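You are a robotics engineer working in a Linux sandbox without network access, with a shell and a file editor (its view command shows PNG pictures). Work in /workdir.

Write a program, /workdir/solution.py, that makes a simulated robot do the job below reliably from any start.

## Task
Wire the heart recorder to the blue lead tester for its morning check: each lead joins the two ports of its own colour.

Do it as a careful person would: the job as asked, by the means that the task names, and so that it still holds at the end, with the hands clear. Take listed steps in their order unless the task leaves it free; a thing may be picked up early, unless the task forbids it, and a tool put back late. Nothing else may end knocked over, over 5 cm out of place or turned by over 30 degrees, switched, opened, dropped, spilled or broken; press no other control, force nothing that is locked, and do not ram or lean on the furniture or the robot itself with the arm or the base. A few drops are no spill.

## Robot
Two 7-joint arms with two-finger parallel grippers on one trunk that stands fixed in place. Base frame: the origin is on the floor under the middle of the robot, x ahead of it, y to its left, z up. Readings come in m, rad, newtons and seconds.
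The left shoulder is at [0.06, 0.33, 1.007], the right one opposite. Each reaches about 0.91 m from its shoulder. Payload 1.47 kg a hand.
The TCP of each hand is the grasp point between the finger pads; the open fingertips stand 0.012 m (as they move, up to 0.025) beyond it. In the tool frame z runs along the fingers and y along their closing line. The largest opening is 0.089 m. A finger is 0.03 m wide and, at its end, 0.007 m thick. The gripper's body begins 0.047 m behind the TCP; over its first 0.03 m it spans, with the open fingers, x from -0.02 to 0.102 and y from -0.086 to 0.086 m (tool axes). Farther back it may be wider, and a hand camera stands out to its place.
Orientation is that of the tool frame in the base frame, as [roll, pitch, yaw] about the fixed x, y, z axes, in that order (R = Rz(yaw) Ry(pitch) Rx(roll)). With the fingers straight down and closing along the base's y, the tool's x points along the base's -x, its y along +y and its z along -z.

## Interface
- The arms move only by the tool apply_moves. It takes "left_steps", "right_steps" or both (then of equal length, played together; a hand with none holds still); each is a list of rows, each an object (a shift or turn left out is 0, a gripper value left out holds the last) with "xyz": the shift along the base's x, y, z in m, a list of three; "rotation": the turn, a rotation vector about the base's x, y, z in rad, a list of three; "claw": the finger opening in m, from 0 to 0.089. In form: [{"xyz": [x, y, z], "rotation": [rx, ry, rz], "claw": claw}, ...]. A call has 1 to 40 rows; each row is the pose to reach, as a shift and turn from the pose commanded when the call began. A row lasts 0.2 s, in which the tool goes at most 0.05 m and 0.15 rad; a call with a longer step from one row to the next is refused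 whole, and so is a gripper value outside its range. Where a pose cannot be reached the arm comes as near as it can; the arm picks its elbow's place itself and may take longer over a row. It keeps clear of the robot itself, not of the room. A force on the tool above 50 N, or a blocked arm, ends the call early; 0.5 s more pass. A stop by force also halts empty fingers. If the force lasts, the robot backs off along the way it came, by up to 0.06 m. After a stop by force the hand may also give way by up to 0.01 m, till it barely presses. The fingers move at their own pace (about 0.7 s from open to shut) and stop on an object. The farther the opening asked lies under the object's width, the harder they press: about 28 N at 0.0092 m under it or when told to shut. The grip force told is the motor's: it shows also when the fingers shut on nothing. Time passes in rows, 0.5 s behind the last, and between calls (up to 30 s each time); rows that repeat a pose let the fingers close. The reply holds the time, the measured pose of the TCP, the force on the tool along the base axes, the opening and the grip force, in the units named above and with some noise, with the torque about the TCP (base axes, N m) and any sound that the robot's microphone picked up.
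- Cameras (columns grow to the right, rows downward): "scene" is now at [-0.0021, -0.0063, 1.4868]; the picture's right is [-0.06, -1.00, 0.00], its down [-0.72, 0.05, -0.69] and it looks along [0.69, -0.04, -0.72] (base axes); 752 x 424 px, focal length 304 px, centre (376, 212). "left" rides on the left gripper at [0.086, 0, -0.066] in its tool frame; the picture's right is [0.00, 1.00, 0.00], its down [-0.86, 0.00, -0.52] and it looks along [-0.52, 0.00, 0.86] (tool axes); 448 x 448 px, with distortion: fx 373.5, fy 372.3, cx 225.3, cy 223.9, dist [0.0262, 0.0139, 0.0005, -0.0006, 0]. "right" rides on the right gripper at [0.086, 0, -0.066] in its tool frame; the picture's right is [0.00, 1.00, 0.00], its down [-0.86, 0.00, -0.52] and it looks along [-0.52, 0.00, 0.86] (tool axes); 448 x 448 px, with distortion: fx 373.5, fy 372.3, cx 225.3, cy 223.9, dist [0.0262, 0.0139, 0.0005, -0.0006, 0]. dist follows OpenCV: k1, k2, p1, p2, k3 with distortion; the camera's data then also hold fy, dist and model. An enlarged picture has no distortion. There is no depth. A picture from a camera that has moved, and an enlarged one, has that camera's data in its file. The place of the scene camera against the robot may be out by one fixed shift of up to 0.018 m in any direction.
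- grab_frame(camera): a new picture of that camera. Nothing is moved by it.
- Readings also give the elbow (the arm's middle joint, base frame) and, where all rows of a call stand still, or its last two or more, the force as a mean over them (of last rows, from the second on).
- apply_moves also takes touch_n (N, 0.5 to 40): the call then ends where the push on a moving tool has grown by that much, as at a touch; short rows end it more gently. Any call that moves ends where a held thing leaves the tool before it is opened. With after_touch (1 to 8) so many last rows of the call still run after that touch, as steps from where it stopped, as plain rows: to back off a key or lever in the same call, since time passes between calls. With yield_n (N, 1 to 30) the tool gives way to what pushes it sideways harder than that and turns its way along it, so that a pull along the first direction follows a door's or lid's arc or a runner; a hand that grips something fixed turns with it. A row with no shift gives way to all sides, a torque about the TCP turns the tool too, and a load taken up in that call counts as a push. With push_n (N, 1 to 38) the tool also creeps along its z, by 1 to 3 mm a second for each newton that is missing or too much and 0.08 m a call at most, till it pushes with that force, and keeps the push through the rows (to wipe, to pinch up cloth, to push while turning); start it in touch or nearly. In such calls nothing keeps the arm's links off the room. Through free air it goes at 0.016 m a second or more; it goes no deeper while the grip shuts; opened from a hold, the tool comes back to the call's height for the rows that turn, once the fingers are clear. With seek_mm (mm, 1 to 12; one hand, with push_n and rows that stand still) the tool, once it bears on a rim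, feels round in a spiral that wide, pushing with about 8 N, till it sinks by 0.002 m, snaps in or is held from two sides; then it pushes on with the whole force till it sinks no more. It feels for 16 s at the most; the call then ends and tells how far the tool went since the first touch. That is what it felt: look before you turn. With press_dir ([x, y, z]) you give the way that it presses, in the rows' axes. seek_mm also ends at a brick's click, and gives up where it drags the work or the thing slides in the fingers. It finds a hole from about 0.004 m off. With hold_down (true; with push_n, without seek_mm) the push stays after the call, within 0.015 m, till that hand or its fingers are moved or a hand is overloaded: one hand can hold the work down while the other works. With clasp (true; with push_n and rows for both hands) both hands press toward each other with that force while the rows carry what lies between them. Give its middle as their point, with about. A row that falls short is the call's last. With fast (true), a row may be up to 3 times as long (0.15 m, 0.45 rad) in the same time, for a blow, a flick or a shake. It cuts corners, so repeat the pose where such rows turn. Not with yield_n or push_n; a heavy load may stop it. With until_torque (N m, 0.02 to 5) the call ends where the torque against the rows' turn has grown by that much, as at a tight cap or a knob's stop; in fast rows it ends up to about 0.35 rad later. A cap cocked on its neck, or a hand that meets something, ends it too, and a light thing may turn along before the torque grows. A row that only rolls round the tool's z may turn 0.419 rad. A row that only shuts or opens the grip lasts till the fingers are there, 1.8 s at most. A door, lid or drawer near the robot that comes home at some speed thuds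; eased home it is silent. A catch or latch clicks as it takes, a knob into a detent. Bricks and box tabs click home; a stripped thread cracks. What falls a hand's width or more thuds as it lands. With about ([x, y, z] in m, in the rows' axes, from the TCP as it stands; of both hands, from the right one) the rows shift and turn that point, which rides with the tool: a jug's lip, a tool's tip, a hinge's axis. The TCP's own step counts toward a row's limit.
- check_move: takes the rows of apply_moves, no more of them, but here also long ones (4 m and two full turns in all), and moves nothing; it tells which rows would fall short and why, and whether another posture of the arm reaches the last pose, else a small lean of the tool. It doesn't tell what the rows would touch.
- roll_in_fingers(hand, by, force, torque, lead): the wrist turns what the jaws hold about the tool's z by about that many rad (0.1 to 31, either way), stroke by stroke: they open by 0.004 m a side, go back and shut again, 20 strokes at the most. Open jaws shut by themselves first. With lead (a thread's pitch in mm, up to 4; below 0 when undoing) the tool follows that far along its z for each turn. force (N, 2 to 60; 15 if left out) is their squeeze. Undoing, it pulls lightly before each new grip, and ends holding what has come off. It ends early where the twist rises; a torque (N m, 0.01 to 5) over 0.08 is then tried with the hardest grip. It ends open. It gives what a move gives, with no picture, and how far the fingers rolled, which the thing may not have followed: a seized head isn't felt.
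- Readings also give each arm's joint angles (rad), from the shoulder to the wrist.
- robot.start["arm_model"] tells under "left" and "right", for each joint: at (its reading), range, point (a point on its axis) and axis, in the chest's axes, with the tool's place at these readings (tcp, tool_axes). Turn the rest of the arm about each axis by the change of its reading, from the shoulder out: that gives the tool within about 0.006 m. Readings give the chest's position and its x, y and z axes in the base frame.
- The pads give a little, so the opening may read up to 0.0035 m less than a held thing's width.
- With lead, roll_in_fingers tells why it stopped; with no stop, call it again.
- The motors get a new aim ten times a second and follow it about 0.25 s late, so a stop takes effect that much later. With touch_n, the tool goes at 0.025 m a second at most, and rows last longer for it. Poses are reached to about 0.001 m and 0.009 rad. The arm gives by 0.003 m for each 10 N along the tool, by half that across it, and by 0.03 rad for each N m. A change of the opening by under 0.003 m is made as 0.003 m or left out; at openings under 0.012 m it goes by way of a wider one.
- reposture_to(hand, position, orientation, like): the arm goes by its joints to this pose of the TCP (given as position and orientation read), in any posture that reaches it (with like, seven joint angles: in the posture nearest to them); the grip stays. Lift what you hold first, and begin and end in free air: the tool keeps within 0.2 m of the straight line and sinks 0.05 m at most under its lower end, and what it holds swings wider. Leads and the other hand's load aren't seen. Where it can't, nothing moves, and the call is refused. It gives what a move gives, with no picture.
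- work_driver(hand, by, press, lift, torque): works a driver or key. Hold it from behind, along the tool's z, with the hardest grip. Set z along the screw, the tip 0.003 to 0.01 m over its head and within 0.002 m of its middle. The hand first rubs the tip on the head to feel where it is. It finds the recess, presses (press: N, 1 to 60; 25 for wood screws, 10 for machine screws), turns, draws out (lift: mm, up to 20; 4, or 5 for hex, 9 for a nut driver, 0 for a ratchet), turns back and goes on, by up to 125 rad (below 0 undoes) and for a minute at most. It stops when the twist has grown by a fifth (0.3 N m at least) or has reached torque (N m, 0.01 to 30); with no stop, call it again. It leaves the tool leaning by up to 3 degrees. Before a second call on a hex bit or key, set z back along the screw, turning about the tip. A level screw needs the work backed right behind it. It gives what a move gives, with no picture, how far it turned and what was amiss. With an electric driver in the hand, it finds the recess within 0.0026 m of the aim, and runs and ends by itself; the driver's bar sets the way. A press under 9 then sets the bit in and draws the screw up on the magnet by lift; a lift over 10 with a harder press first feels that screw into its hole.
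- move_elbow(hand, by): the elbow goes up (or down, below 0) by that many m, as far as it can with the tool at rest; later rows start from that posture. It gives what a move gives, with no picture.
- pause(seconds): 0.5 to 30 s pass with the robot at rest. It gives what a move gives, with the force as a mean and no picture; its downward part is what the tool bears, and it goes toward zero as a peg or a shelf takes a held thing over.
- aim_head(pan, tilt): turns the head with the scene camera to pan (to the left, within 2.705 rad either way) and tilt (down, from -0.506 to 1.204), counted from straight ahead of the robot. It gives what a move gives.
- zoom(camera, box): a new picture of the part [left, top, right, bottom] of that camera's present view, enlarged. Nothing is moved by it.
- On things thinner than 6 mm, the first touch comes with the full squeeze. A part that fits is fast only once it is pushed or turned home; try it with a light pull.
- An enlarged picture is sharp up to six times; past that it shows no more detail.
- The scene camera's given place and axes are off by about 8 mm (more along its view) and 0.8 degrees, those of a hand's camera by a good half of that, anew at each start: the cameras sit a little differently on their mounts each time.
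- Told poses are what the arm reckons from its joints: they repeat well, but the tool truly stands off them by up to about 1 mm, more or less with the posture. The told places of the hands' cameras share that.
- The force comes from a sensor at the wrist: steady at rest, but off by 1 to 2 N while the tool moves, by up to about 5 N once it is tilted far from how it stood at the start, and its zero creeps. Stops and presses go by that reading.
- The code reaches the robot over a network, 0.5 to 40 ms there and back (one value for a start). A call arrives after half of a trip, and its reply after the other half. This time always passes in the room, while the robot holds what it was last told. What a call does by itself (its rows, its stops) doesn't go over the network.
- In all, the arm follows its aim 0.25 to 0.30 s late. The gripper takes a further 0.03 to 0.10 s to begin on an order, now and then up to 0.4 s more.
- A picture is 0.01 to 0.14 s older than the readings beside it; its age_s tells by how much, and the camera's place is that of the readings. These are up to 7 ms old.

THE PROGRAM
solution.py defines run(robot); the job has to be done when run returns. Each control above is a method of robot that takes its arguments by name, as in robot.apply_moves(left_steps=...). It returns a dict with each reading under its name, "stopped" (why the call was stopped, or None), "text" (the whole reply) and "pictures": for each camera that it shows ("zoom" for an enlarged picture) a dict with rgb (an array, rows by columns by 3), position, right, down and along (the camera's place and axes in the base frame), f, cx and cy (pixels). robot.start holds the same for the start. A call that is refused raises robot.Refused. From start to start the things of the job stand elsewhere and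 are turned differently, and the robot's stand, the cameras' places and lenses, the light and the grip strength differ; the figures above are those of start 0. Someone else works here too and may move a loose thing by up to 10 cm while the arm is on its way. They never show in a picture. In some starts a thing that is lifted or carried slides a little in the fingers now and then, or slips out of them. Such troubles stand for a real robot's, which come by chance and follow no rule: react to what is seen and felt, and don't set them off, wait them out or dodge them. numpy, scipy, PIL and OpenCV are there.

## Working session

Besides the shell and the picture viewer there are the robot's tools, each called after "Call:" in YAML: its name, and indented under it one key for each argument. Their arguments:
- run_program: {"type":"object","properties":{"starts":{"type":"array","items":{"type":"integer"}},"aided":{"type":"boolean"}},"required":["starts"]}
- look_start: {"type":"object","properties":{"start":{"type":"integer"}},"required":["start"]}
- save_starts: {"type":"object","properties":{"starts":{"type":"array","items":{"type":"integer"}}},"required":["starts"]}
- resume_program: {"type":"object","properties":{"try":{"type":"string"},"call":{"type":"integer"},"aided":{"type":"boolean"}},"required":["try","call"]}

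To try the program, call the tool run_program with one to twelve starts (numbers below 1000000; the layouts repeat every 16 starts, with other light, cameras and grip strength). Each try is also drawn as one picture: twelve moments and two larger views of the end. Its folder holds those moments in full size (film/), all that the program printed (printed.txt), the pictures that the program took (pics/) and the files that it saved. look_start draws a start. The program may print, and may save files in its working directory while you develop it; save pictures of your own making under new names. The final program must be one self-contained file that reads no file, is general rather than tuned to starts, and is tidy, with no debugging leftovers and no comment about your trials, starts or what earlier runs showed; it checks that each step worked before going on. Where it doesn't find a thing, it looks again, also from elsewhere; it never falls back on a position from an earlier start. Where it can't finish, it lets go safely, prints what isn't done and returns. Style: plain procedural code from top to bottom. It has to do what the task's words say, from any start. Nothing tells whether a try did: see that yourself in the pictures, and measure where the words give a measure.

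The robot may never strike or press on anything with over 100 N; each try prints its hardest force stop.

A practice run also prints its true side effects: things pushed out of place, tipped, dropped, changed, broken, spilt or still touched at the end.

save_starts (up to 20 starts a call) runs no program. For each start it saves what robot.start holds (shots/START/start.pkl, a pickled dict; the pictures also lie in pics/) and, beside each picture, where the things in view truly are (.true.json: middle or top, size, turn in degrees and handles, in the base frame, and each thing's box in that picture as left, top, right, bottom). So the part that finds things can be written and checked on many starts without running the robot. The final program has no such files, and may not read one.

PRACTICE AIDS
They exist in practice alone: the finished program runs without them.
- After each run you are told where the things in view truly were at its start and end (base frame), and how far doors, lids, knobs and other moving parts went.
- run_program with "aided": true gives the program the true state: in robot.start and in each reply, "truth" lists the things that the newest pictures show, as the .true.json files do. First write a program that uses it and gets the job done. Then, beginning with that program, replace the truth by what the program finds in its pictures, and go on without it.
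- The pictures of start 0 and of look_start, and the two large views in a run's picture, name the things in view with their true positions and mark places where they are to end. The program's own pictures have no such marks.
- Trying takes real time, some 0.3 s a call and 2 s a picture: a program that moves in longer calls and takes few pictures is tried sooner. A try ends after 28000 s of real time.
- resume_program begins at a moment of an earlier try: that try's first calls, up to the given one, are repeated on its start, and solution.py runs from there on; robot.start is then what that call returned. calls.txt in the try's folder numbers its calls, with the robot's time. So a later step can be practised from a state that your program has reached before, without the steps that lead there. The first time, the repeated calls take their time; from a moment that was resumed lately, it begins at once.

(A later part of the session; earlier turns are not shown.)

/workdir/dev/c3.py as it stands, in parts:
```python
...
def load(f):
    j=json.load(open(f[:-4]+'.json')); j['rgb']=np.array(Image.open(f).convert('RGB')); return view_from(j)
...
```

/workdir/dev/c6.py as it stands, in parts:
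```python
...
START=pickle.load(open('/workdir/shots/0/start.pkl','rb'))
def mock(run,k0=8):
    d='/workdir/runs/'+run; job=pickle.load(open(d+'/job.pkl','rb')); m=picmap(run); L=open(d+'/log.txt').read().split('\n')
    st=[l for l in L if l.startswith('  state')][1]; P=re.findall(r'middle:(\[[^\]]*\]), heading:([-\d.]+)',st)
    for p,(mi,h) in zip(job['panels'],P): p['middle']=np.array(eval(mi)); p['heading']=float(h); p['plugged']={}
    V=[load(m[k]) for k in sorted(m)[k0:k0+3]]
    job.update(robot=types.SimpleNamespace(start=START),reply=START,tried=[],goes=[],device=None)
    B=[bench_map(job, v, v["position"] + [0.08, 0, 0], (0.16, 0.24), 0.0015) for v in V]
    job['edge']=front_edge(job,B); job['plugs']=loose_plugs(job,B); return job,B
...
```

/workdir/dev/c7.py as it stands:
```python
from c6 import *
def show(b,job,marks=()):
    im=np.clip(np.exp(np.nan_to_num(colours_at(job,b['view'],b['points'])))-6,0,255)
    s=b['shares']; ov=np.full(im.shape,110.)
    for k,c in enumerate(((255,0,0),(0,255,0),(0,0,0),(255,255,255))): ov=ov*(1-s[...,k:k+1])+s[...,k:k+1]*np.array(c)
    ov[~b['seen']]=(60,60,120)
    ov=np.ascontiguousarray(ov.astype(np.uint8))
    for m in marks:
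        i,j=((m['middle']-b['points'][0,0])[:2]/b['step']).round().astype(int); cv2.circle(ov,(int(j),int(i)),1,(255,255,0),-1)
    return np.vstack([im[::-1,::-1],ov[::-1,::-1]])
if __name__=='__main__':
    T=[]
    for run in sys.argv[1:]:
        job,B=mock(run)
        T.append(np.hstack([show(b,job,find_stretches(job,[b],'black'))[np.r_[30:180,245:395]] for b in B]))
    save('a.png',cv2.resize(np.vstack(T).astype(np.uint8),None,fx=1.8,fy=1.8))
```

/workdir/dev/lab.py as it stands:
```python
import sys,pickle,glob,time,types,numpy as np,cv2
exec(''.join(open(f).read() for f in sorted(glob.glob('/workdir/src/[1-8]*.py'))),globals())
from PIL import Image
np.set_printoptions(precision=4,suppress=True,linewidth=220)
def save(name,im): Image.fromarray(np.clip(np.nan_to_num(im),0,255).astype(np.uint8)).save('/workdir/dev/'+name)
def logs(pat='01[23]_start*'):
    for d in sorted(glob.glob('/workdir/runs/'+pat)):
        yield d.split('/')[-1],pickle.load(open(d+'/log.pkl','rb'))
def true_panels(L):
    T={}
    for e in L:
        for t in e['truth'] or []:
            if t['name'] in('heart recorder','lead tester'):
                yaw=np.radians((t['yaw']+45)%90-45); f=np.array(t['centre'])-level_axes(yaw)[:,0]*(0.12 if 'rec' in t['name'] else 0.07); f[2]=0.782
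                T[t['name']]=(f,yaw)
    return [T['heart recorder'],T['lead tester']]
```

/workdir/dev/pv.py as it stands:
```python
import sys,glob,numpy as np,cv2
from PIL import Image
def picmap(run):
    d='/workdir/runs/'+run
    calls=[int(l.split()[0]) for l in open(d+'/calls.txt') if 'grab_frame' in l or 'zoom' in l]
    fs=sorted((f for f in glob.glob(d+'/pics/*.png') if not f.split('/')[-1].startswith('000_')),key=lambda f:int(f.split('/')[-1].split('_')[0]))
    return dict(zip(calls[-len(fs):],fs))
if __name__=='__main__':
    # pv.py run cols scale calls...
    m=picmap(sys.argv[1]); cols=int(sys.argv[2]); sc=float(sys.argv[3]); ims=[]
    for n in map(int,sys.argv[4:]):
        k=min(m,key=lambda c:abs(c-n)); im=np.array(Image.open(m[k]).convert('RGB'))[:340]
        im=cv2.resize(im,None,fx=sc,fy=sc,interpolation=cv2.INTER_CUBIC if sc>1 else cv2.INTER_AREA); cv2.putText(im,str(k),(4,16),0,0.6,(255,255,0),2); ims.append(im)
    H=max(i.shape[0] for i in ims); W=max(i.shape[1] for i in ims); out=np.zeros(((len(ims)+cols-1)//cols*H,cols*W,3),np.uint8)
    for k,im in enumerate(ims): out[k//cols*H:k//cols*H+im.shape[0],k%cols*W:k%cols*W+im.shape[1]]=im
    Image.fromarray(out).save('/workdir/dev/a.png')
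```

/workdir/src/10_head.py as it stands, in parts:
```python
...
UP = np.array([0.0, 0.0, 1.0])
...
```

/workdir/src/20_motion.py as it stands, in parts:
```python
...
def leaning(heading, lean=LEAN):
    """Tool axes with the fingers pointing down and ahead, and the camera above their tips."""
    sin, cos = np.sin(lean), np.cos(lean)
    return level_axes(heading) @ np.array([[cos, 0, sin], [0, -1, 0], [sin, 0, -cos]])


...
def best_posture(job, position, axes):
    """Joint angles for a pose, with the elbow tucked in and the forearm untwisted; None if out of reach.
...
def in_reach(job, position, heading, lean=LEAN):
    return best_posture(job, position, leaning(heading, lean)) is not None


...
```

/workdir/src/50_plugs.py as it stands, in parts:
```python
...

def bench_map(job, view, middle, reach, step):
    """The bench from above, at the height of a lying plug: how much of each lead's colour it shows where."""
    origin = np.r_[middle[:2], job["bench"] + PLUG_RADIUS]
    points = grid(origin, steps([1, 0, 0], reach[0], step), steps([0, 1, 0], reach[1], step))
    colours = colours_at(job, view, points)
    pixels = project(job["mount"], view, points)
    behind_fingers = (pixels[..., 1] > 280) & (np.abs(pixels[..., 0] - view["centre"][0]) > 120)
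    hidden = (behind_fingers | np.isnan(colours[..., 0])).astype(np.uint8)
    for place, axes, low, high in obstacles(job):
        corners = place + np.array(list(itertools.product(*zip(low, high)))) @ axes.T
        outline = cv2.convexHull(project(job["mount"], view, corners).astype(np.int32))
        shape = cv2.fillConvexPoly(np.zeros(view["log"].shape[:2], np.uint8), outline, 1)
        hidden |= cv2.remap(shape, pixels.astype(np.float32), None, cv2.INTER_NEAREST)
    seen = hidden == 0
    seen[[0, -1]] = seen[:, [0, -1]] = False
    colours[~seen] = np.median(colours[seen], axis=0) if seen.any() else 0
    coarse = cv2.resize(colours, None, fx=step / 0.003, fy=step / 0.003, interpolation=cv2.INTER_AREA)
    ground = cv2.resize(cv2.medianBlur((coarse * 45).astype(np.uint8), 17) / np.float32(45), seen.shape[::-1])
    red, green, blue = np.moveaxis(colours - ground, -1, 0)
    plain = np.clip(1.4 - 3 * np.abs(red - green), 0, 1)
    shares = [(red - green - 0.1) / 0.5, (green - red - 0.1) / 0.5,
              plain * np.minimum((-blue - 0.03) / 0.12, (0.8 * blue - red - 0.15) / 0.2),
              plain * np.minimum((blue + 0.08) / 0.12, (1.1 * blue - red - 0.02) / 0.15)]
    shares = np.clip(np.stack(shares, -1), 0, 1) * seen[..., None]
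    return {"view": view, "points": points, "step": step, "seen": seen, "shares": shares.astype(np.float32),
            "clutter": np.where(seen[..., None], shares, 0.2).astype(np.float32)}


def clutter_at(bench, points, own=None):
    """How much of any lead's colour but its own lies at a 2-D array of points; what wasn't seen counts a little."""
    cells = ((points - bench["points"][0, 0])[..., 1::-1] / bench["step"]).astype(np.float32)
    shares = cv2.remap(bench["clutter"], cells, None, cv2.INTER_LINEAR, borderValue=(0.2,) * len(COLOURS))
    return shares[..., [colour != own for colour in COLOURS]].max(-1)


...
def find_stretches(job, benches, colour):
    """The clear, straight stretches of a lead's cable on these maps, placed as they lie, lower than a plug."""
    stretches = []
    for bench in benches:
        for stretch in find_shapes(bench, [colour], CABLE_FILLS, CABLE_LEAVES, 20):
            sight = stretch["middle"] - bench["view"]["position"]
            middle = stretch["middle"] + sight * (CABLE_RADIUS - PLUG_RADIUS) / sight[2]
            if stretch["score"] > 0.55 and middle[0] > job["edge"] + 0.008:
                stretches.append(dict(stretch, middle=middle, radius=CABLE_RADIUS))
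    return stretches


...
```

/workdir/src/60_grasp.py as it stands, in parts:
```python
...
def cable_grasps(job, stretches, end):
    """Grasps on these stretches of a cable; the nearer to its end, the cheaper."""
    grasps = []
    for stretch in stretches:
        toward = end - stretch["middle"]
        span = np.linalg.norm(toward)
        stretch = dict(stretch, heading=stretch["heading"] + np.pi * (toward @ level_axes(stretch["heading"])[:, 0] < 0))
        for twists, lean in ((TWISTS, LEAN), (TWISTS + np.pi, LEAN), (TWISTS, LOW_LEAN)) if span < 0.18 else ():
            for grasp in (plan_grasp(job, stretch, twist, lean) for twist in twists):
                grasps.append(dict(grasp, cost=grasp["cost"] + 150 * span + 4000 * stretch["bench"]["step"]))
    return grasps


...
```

View /workdir/dev/a.png

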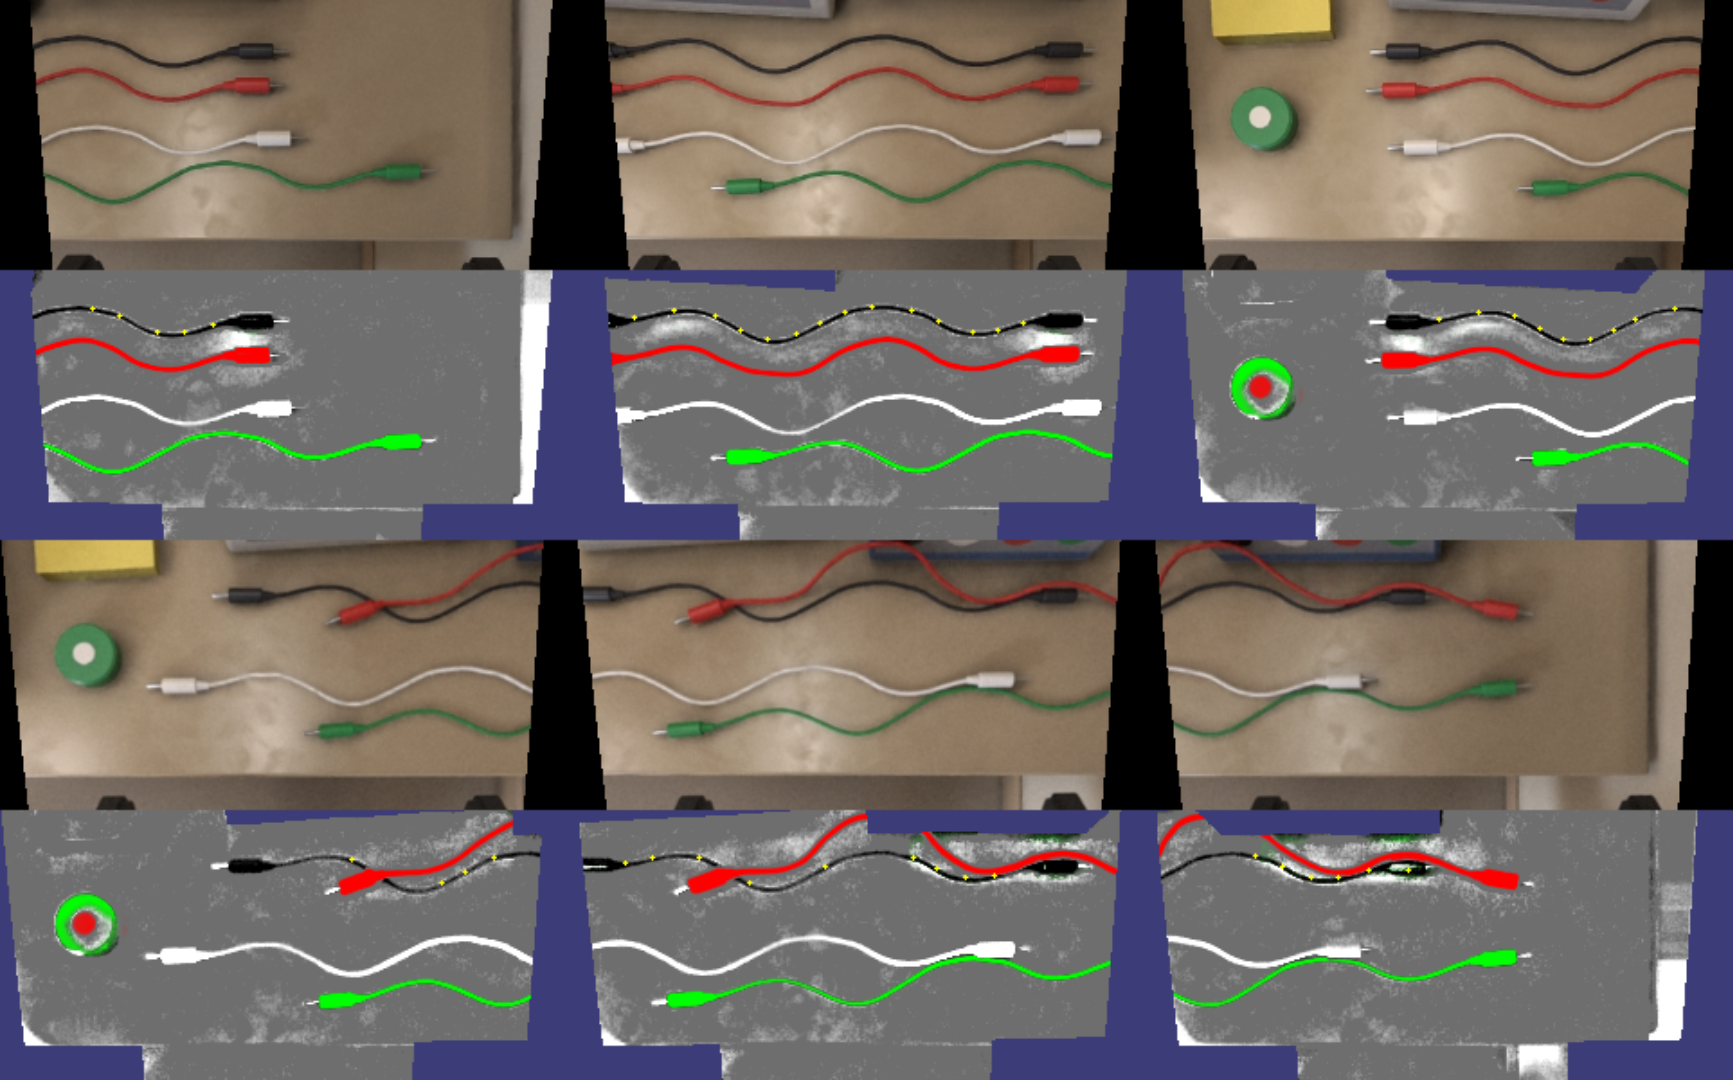

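```bash
cd /workdir; python3 - <<'E'
def between(path,start,end,new):
    s=open(path).read(); i=s.index(start); j=s.index(end,i) if end else len(s); open(path,'w').write(s[:i]+new+s[j:])
def sub(path,old,new):
    s=open(path).read(); assert s.count(old)==1,(path,old,s.count(old)); open(path,'w').write(s.replace(old,new))
between('src/50_plugs.py','    colours[~seen] = np.median','def clutter_at','''    shares = lead_shares(np.nan_to_num(colours), seen, step)
    covered = cv2.dilate(shares[..., :3].max(-1), np.ones((round(0.007 / step),) * 2)) > 0.5
    shares = lead_shares(np.nan_to_num(colours), seen & ~covered, step) * seen[..., None]
    return {"view": view, "points": points, "step": step, "seen": seen, "shares": shares,
            "clutter": np.where(seen[..., None], shares, np.float32(0.2))}


''')
sub('src/50_plugs.py','''def bench_map(''','''def lead_shares(colours, bare, step):
    """How much of each lead's colour a map shows, against the bench's own colour at the bare places around."""
    weights = np.where(bare, 1, 1e-4).astype(np.float32)[..., None].repeat(3, -1)
    around = cv2.GaussianBlur(colours * weights, None, 0.012 / step) / cv2.GaussianBlur(weights, None, 0.012 / step)
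    coarse = cv2.resize(np.where(bare[..., None], colours, around), None, fx=step / 0.003, fy=step / 0.003, interpolation=cv2.INTER_AREA)
    ground = cv2.resize(cv2.medianBlur((coarse * 45).astype(np.uint8), 17) / np.float32(45), bare.shape[::-1])
    red, green, blue = np.moveaxis(colours - ground, -1, 0)
    plain = np.clip(1.4 - 3 * np.abs(red - green), 0, 1)
    shares = [(red - green - 0.1) / 0.5, (green - red - 0.1) / 0.5,
              plain * np.minimum((-blue - 0.03) / 0.12, (0.8 * blue - red - 0.15) / 0.2),
              plain * np.minimum((blue + 0.08) / 0.12, (1.1 * blue - red - 0.02) / 0.15)]
    return np.clip(np.stack(shares, -1), 0, 1).astype(np.float32)


def bench_map(''')
E
cd dev; python3 c7.py 025_start3 026_start9
```

```text
(no output)
```

View /workdir/dev/a.png

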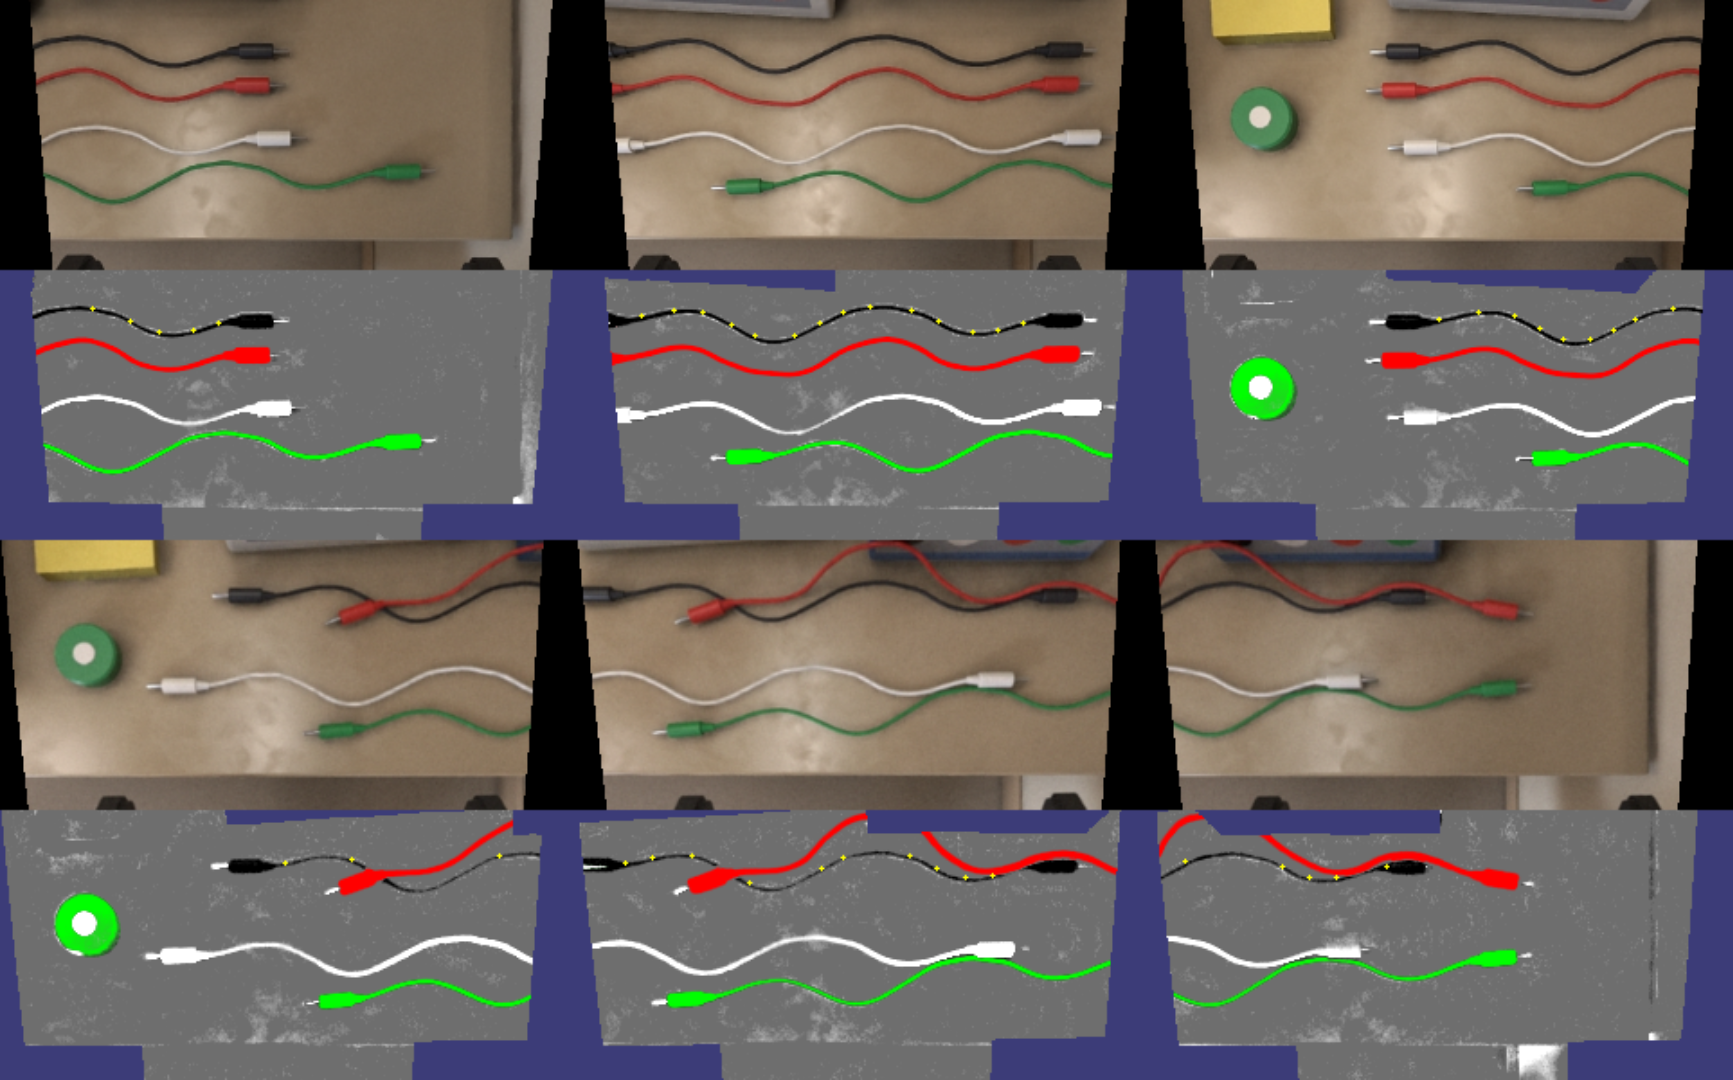

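```bash
cd /workdir; sed -i 's/if stretch\["score"\] > 0.55 and middle/if stretch["score"] > 0.45 and middle/' src/50_plugs.py; python3 - <<'E'
s=open('/workdir/src/60_grasp.py').read()
s=s.replace("if span < 0.18 else ():","if 0.02 < span < 0.18 else ():"); open('/workdir/src/60_grasp.py','w').write(s)
E
cd dev; cat > c8.py <<'E'
from c6 import *
job,B=mock('025_start3')
plug=[p for p in job['plugs'] if p['colour']=='black' and p['middle'][1]>0][0]
gs=sorted(cable_grasps(job, find_stretches(job,B,'black'), plug["middle"]),key=lambda g:g['cost'])
for g in gs[:14]:
    print(g['pinch'][:2].round(3),'lean%.0f h%.0f c%.1f/%.1f'%(np.degrees(g['lean']),np.degrees(g['heading']),g['clutter'],g['cost']),[None if (j:=best_posture(job,g['position']+r*UP,leaning(g['heading'],g['lean']))) is None else j.round(2).tolist() for r in(0.09,0)])
print(np.array(START['arm_model']['right']['range']).T)
for y in (0.12,0.0,-0.15,-0.3,-0.45,-0.55):
    job['right bound']=min(-0.4,y-0.14) if y<-0.2 else -0.4
    print(y,job['right bound'],[ (lean,''.join('x' if in_reach(job,np.array([x,y,0.768]),np.radians(h),np.radians(lean)) else '.' for h in range(-120,121,10))) for x in(0.66,0.71) for lean in (40,60)])
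E
python3 c8.py
```

```text
[0.654 0.005] lean60 h53 c0.0/31.3 [[0.5, 0.81, -0.35, 1.81, -1.02, -0.86, 0.7], [0.44, 1.03, -0.25, 1.75, -0.86, -0.91, 0.5]]
[0.664 0.03 ] lean60 h51 c0.0/31.4 [[0.47, 0.82, -0.25, 1.77, -0.97, -0.76, 0.67], [0.45, 1.04, -0.2, 1.7, -0.8, -0.83, 0.48]]
[0.652 0.003] lean40 h44 c0.0/31.5 [[0.07, 0.59, 0.46, 1.96, 0.1, -0.01, -0.49], [0.11, 0.81, 0.39, 1.91, -0.12, -0.18, -0.35]]
[0.662 0.024] lean60 h53 c0.1/31.5 [[0.51, 0.84, -0.34, 1.74, -1.03, -0.83, 0.75], [0.45, 1.06, -0.24, 1.68, -0.86, -0.87, 0.53]]
[0.662 0.024] lean60 h45 c0.1/31.5 [[0.33, 0.74, 0.0, 1.94, -0.67, -0.65, 0.32], [0.46, 0.99, -0.14, 1.82, -0.58, -0.81, 0.32]]
[0.652 0.003] lean60 h52 c0.0/31.7 [[0.49, 0.8, -0.34, 1.84, -1.01, -0.86, 0.68], [0.43, 1.02, -0.24, 1.77, -0.84, -0.91, 0.48]]
[0.654 0.005] lean40 h45 c0.0/31.8 [[0.07, 0.6, 0.47, 1.94, 0.09, -0.01, -0.5], [0.1, 0.82, 0.4, 1.9, -0.11, -0.17, -0.37]]
[0.652 0.003] lean40 h36 c0.0/31.8 [[0.28, 0.55, 0.24, 1.98, 0.02, -0.06, -0.22], [0.32, 0.77, 0.17, 1.93, -0.13, -0.23, -0.1]]
[0.654 0.005] lean40 h37 c0.0/31.9 [[0.28, 0.56, 0.25, 1.96, 0.03, -0.06, -0.23], [0.31, 0.78, 0.18, 1.92, -0.13, -0.23, -0.11]]
[0.654 0.005] lean60 h45 c0.0/32.0 [[0.33, 0.71, -0.03, 2.0, -0.69, -0.69, 0.33], [0.45, 0.97, -0.16, 1.89, -0.59, -0.86, 0.31]]
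[0.664 0.03 ] lean60 h43 c0.1/32.1 [[0.36, 0.74, 0.01, 1.95, -0.57, -0.64, 0.27], [0.49, 0.99, -0.14, 1.83, -0.5, -0.8, 0.3]]
[0.662 0.024] lean60 h37 c0.1/32.4 [[0.5, 0.71, -0.08, 2.02, -0.34, -0.66, 0.22], [0.56, 0.97, -0.15, 1.9, -0.29, -0.8, 0.23]]
[0.652 0.003] lean60 h44 c0.0/32.4 [[0.33, 0.7, -0.03, 2.02, -0.67, -0.7, 0.31], [0.45, 0.97, -0.16, 1.9, -0.57, -0.86, 0.3]]
[0.652 0.003] lean40 h28 c0.0/32.6 [[0.55, 0.54, -0.03, 1.98, 0.01, -0.07, 0.02], [0.55, 0.76, -0.05, 1.93, -0.07, -0.25, 0.1]]
[[-3.0543 -2.0246 -3.0543 -0.0524 -3.0543 -1.6581 -3.0543]
 [ 3.0543  2.0595  3.0543  3.1591  3.0543  3.1067  3.0543]]
0.12 -0.4 [(40, '.........xxxxxxxxxxxxxxx.'), (60, '..............xxxxxxxxx..'), (40, '..........xxxxxxxxxxxx...'), (60, '..........xx..xxxxxxxx...')]
0.0 -0.4 [(40, '......xxxxxxxxxxxxxxxxxxx'), (60, '......xxxx..xxxxxxx.xxxx.'), (40, '.......xxxxxxxxxxxxxxxx..'), (60, '.......xxxx.xxxxxx.xxxx..')]
-0.15 -0.4 [(40, '..xxxxxxxxxxxxxx..xxxxxxx'), (60, '....xxxxx..xxxxxxx.......'), (40, '....xxxxxxxxxxxxxxxxxxxx.'), (60, '.....xxxxx.xxxxxx........')]
-0.3 -0.44 [(40, 'xxxxxxxxxxxxxxx..........'), (60, '..xxxxxx.xxxxx...........'), (40, '..xxxxxxxxxxxx...........'), (60, '...xxxxxxxxxxx...........')]
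-0.45 -0.5900000000000001 [(40, 'xxxxxxxxxxxxxxx..........'), (60, '.xxxxxx.xxxxxx...........'), (40, '.xxxxxxxxxxxxxx..........'), (60, '..xxxxxxxxxxxx...........')]
-0.55 -0.6900000000000001 [(40, 'xxxxxxxxxxxxxxx..........'), (60, 'xxxxxxxxxxxxxx...........'), (40, '.xxxxxxxxxxxxxx..........'), (60, '..xxxxxxxxxxxx...........')]
```

```bash
cd /workdir/dev; cat > c9.py <<'E'
# detection regression against the logged truth; argument: source folder
import sys,glob,pickle,re,numpy as np
from c3 import load
from pv import picmap
G={}; exec(''.join(open(f).read() for f in sorted(glob.glob('/workdir/%s/[1-8]*.py'%sys.argv[1]))),G)
res={'survey':[], 'close':[]}; fp=[]
for run in ('025_start3','026_start2','026_start5','026_start8','026_start9'):
    d='/workdir/runs/'+run; job=pickle.load(open(d+'/job.pkl','rb')); m=picmap(run); L=open(d+'/log.txt').read().split('\n'); mode=None; cnt=0
    for l in L:
        s=l.strip()
        if s.startswith('> survey'): mode='survey'; cnt+=1
        elif s.startswith('> look_closely'): mode='close'; mid=np.array(eval(re.search(r'middle:(\[[^\]]*\])',s)[1])); col=re.search(r'colour:(\w+)',s)[1]
        elif s.startswith('< survey') or s.startswith('< look'): mode=None
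        elif s.startswith('pic'): n=int(s.split()[1])
        elif s.startswith('TRUTH') and mode and n<800 and (mode=='close' or cnt%4==2):
            T=eval(s[6:]); v=load(m[n])
            for p in job['panels']: p['plugged']={c:True for c in G['COLOURS'] if any(t[0]==c+' plug' and np.linalg.norm(np.array(t[1])-G['port_place'](p,c))<0.025 for t in T)}
            b=G['bench_map'](job,v,v['position']+[0.08,0,0],(0.16,0.24),0.0015) if mode=='survey' else G['bench_map'](job,v,mid,(0.09,0.09),0.001)
            for f in G['find_plugs'](b,G['COLOURS'] if mode=='survey' else [col]):
                e=min([np.linalg.norm((f['middle']+0.002*G['level_axes'](f['heading'])[:,0]-t[1])[:2]) for t in T if t[0]==f['colour']+' plug']+[1])
                (res[mode] if e<0.006 else fp).append((round(float(f['score']),2),round(1000*e,1),f['colour'],run[-6:],n))
for k,r in res.items():
    print(k,len(r),'err mean %.2f max %.1f'%(np.mean([x[1] for x in r]),max(x[1] for x in r)),{c:np.percentile([x[0] for x in r if x[2]==c],[0,10,50]).round(2).tolist() for c in G['COLOURS']})
print('false',len(fp),sorted(fp)[::-1][:8])
E
python3 c9.py src_v2 & python3 c9.py src > o1.txt; wait; cat o1.txt
```

```text
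survey 193 err mean 1.29 max 3.8 {'red': [0.48, 0.57, 0.64], 'green': [0.23, 0.57, 0.68], 'black': [0.17, 0.45, 0.62], 'white': [0.15, 0.27, 0.57]}
close 61 err mean 1.40 max 3.8 {'red': [0.71, 0.72, 0.81], 'green': [0.58, 0.63, 0.78], 'black': [0.53, 0.62, 0.74], 'white': [0.24, 0.44, 0.66]}
false 18 [(0.24, np.float64(39.8), 'white', 'start9', 713), (0.22, np.float64(143.9), 'white', 'start9', 705), (0.2, np.float64(174.7), 'white', 'start9', 139), (0.19, np.float64(69.2), 'white', 'start3', 33), (0.18, np.float64(141.0), 'black', 'start3', 231), (0.18, np.float64(13.1), 'white', 'start3', 35), (0.17, np.float64(17.6), 'green', 'start8', 574), (0.16, np.float64(15.2), 'green', 'start3', 391)]
survey 194 err mean 1.28 max 3.6 {'red': [0.44, 0.55, 0.6], 'green': [0.22, 0.55, 0.66], 'black': [0.24, 0.51, 0.65], 'white': [0.13, 0.39, 0.6]}
close 61 err mean 1.39 max 3.8 {'red': [0.73, 0.73, 0.8], 'green': [0.58, 0.63, 0.78], 'black': [0.53, 0.72, 0.76], 'white': [0.24, 0.44, 0.66]}
false 12 [(0.22, np.float64(41.6), 'white', 'start9', 641), (0.18, np.float64(13.3), 'white', 'start3', 35), (0.17, np.float64(17.6), 'green', 'start8', 574), (0.16, np.float64(15.2), 'green', 'start3', 391), (0.15, np.float64(88.4), 'red', 'start8', 572), (0.13, np.float64(74.0), 'black', 'start2', 541), (0.13, np.float64(17.7), 'green', 'start8', 373), (0.12, np.float64(22.8), 'red', 'start2', 32)]
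```

```bash
cd /workdir; ls -la . src dev runs | head -120; cat build.sh; wc -l src/*
```

```text
.:
total 112
drwxr-xr-x 11 agent agent  4096 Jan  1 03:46 .
drwxr-xr-x 22 root  root   4096 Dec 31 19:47 ..
drwxr-xr-x  2 agent agent  4096 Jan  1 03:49 __pycache__
-rwxr-xr-x  1 agent agent   180 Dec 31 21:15 build.sh
drwxr-xr-x  2 agent agent  4096 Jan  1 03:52 dev
drwxr-xr-x  2 agent agent  4096 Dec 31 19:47 pics
drwxr-xr-x 55 agent agent  4096 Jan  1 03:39 runs
drwxr-xr-x 18 agent agent  4096 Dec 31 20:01 shots
-rw-r--r--  1 agent agent 63103 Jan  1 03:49 solution.py
drwxr-xr-x  2 agent agent  4096 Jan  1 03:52 src
drwxr-xr-x  2 agent agent  4096 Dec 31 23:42 src_v1
drwxr-xr-x  2 agent agent  4096 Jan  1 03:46 src_v2
drwxr-xr-x  3 agent agent  4096 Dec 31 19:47 start0

dev:
total 9520
drwxr-xr-x  2 agent agent    4096 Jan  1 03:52 .
drwxr-xr-x 11 agent agent    4096 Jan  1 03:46 ..
-rw-r--r--  1 agent agent 1143638 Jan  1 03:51 a.png
-rw-r--r--  1 agent agent 1435504 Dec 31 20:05 b.png
-rw-r--r--  1 agent agent    2538 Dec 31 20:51 c1.py
-rw-r--r--  1 agent agent    1012 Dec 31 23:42 c2.py
-rw-r--r--  1 agent agent    2382 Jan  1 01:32 c3.py
-rw-r--r--  1 agent agent     952 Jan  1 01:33 c4.py
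-rw-r--r--  1 agent agent    1147 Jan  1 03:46 c5.py
-rw-r--r--  1 agent agent    1992 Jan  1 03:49 c6.py
-rw-r--r--  1 agent agent     847 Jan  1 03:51 c7.py
-rw-r--r--  1 agent agent     869 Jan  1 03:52 c8.py
-rw-r--r--  1 agent agent    1960 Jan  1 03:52 c9.py
-rw-r--r--  1 agent agent     720 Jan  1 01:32 dv.py
-rw-r--r--  1 agent agent     677 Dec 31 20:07 e1.py
-rw-r--r--  1 agent agent    1161 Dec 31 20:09 e2.py
-rw-r--r--  1 agent agent     488 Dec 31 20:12 e3.py
-rw-r--r--  1 agent agent     549 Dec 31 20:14 e4.py
-rw-r--r--  1 agent agent     259 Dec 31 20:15 e5.py
-rw-r--r--  1 agent agent     893 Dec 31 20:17 e6.py
-rw-r--r--  1 agent agent    1262 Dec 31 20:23 e7.py
-rw-r--r--  1 agent agent     870 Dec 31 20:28 e8.py
-rw-r--r--  1 agent agent    3300 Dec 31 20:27 exp_common.py
-rw-r--r--  1 agent agent    2239 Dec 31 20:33 ik2.py
-rw-r--r--  1 agent agent    2432 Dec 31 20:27 kin.py
-rw-r--r--  1 agent agent     869 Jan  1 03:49 lab.py
-rw-r--r--  1 agent agent    1082 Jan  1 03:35 lay.py
-rw-r--r--  1 agent agent     774 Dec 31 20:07 m1.py
-rw-r--r--  1 agent agent     330 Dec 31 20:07 m2.py
-rw-r--r--  1 agent agent     726 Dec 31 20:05 mont.py
-rw-r--r--  1 agent agent     426 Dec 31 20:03 montage.py
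-rw-r--r--  1 agent agent    1877 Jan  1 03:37 near.py
-rw-r--r--  1 agent agent     695 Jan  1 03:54 o1.txt
-rw-r--r--  1 agent agent    2045 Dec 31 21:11 o2.txt
-rw-r--r--  1 agent agent    1039 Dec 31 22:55 p1.py
-rw-r--r--  1 agent agent     831 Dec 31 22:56 p2.py
-rw-r--r--  1 agent agent    1830 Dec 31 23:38 p3.py
-rw-r--r--  1 agent agent    4561 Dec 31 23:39 p4.py
-rw-r--r--  1 agent agent     758 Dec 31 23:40 p5.py
-rw-r--r--  1 agent agent     348 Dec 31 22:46 prof.py
-rw-r--r--  1 agent agent    1101 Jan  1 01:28 pv.py
-rw-r--r--  1 agent agent 3502880 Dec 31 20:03 scene0.png
-rw-r--r--  1 agent agent 3381519 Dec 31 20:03 scene1.png
-rw-r--r--  1 agent agent     981 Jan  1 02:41 seat.py
-rw-r--r--  1 agent agent    2909 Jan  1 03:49 sum.py
-rw-r--r--  1 agent agent    1504 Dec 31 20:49 t1.py
-rw-r--r--  1 agent agent     546 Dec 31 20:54 t2.py
-rw-r--r--  1 agent agent    1376 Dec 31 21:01 t3.py
-rw-r--r--  1 agent agent    2228 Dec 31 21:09 t4.py
-rw-r--r--  1 agent agent     225 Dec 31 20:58 t5.py
-rw-r--r--  1 agent agent     299 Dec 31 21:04 t6.py
-rw-r--r--  1 agent agent    1537 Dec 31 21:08 t7.py
-rw-r--r--  1 agent agent    1157 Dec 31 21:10 t8.py
-rw-r--r--  1 agent agent    5686 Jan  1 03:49 tail.py
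-rw-r--r--  1 agent agent    1210 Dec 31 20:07 util.py
-rw-r--r--  1 agent agent     766 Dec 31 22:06 x1.py
-rw-r--r--  1 agent agent    1693 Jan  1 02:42 x10.py
-rw-r--r--  1 agent agent     559 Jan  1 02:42 x11.py
-rw-r--r--  1 agent agent    1950 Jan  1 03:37 x12.py
-rw-r--r--  1 agent agent     680 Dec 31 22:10 x2.py
-rw-r--r--  1 agent agent    1053 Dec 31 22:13 x3.py
-rw-r--r--  1 agent agent     482 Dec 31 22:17 x4.py
-rw-r--r--  1 agent agent    1385 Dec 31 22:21 x5.py
-rw-r--r--  1 agent agent     675 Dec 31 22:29 x6.py
-rw-r--r--  1 agent agent     802 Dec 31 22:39 x7.py
-rw-r--r--  1 agent agent     667 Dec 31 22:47 x8.py
-rw-r--r--  1 agent agent     825 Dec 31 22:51 x9.py
-rw-r--r--  1 agent agent    4676 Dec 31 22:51 x_head.py

runs:
total 220
drwxr-xr-x 55 agent agent 4096 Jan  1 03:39 .
drwxr-xr-x 11 agent agent 4096 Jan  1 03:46 ..
drwxr-xr-x  4 agent agent 4096 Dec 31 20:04 002_start0
drwxr-xr-x  4 agent agent 4096 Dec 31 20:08 003_start0
drwxr-xr-x  4 agent agent 4096 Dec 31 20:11 004_start0
drwxr-xr-x  4 agent agent 4096 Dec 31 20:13 005_start0
drwxr-xr-x  4 agent agent 4096 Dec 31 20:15 006_start0
drwxr-xr-x  4 agent agent 4096 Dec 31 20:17 007_start0
drwxr-xr-x  4 agent agent 4096 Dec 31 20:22 008_start0
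drwxr-xr-x  4 agent agent 4096 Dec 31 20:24 009_start0
drwxr-xr-x  4 agent agent 4096 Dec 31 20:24 009_start2
drwxr-xr-x  4 agent agent 4096 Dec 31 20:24 009_start5
drwxr-xr-x  4 agent agent 4096 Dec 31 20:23 009_start8
drwxr-xr-x  4 agent agent 4096 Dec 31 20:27 010_start3
drwxr-xr-x  4 agent agent 4096 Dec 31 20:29 011_start3
drwxr-xr-x  4 agent agent 4096 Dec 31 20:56 012_start16
drwxr-xr-x  4 agent agent 4096 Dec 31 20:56 012_start17
drwxr-xr-x  4 agent agent 4096 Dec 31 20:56 012_start18
drwxr-xr-x  4 agent agent 4096 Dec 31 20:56 012_start19
drwxr-xr-x  4 agent agent 4096 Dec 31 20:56 013_start20
drwxr-xr-x  4 agent agent 4096 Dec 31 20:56 013_start21
drwxr-xr-x  4 agent agent 4096 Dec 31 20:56 013_start22
drwxr-xr-x  4 agent agent 4096 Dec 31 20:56 013_start23
drwxr-xr-x  4 agent agent 4096 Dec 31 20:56 013_start24
drwxr-xr-x  4 agent agent 4096 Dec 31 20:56 013_start25
drwxr-xr-x  4 agent agent 4096 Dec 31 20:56 013_start26
drwxr-xr-x  4 agent agent 4096 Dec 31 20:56 013_start27
drwxr-xr-x  4 agent agent 4096 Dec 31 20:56 013_start28
drwxr-xr-x  4 agent agent 4096 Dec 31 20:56 013_start29
drwxr-xr-x  4 agent agent 4096 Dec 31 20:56 013_start30
drwxr-xr-x  4 agent agent 4096 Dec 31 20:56 013_start31
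#!/bin/sh
cd /workdir; if [ "$1" = final ]; then cat src/*.py > solution.py; else cat src/*.py dev/tail.py > solution.py; fi
python3 -m py_compile solution.py && wc -l solution.py
   76 src/10_head.py
  154 src/20_motion.py
   79 src/30_camera.py
  124 src/40_panels.py
  185 src/50_plugs.py
  219 src/60_grasp.py
  167 src/70_insert.py
  135 src/80_run.py
 1139 total
```

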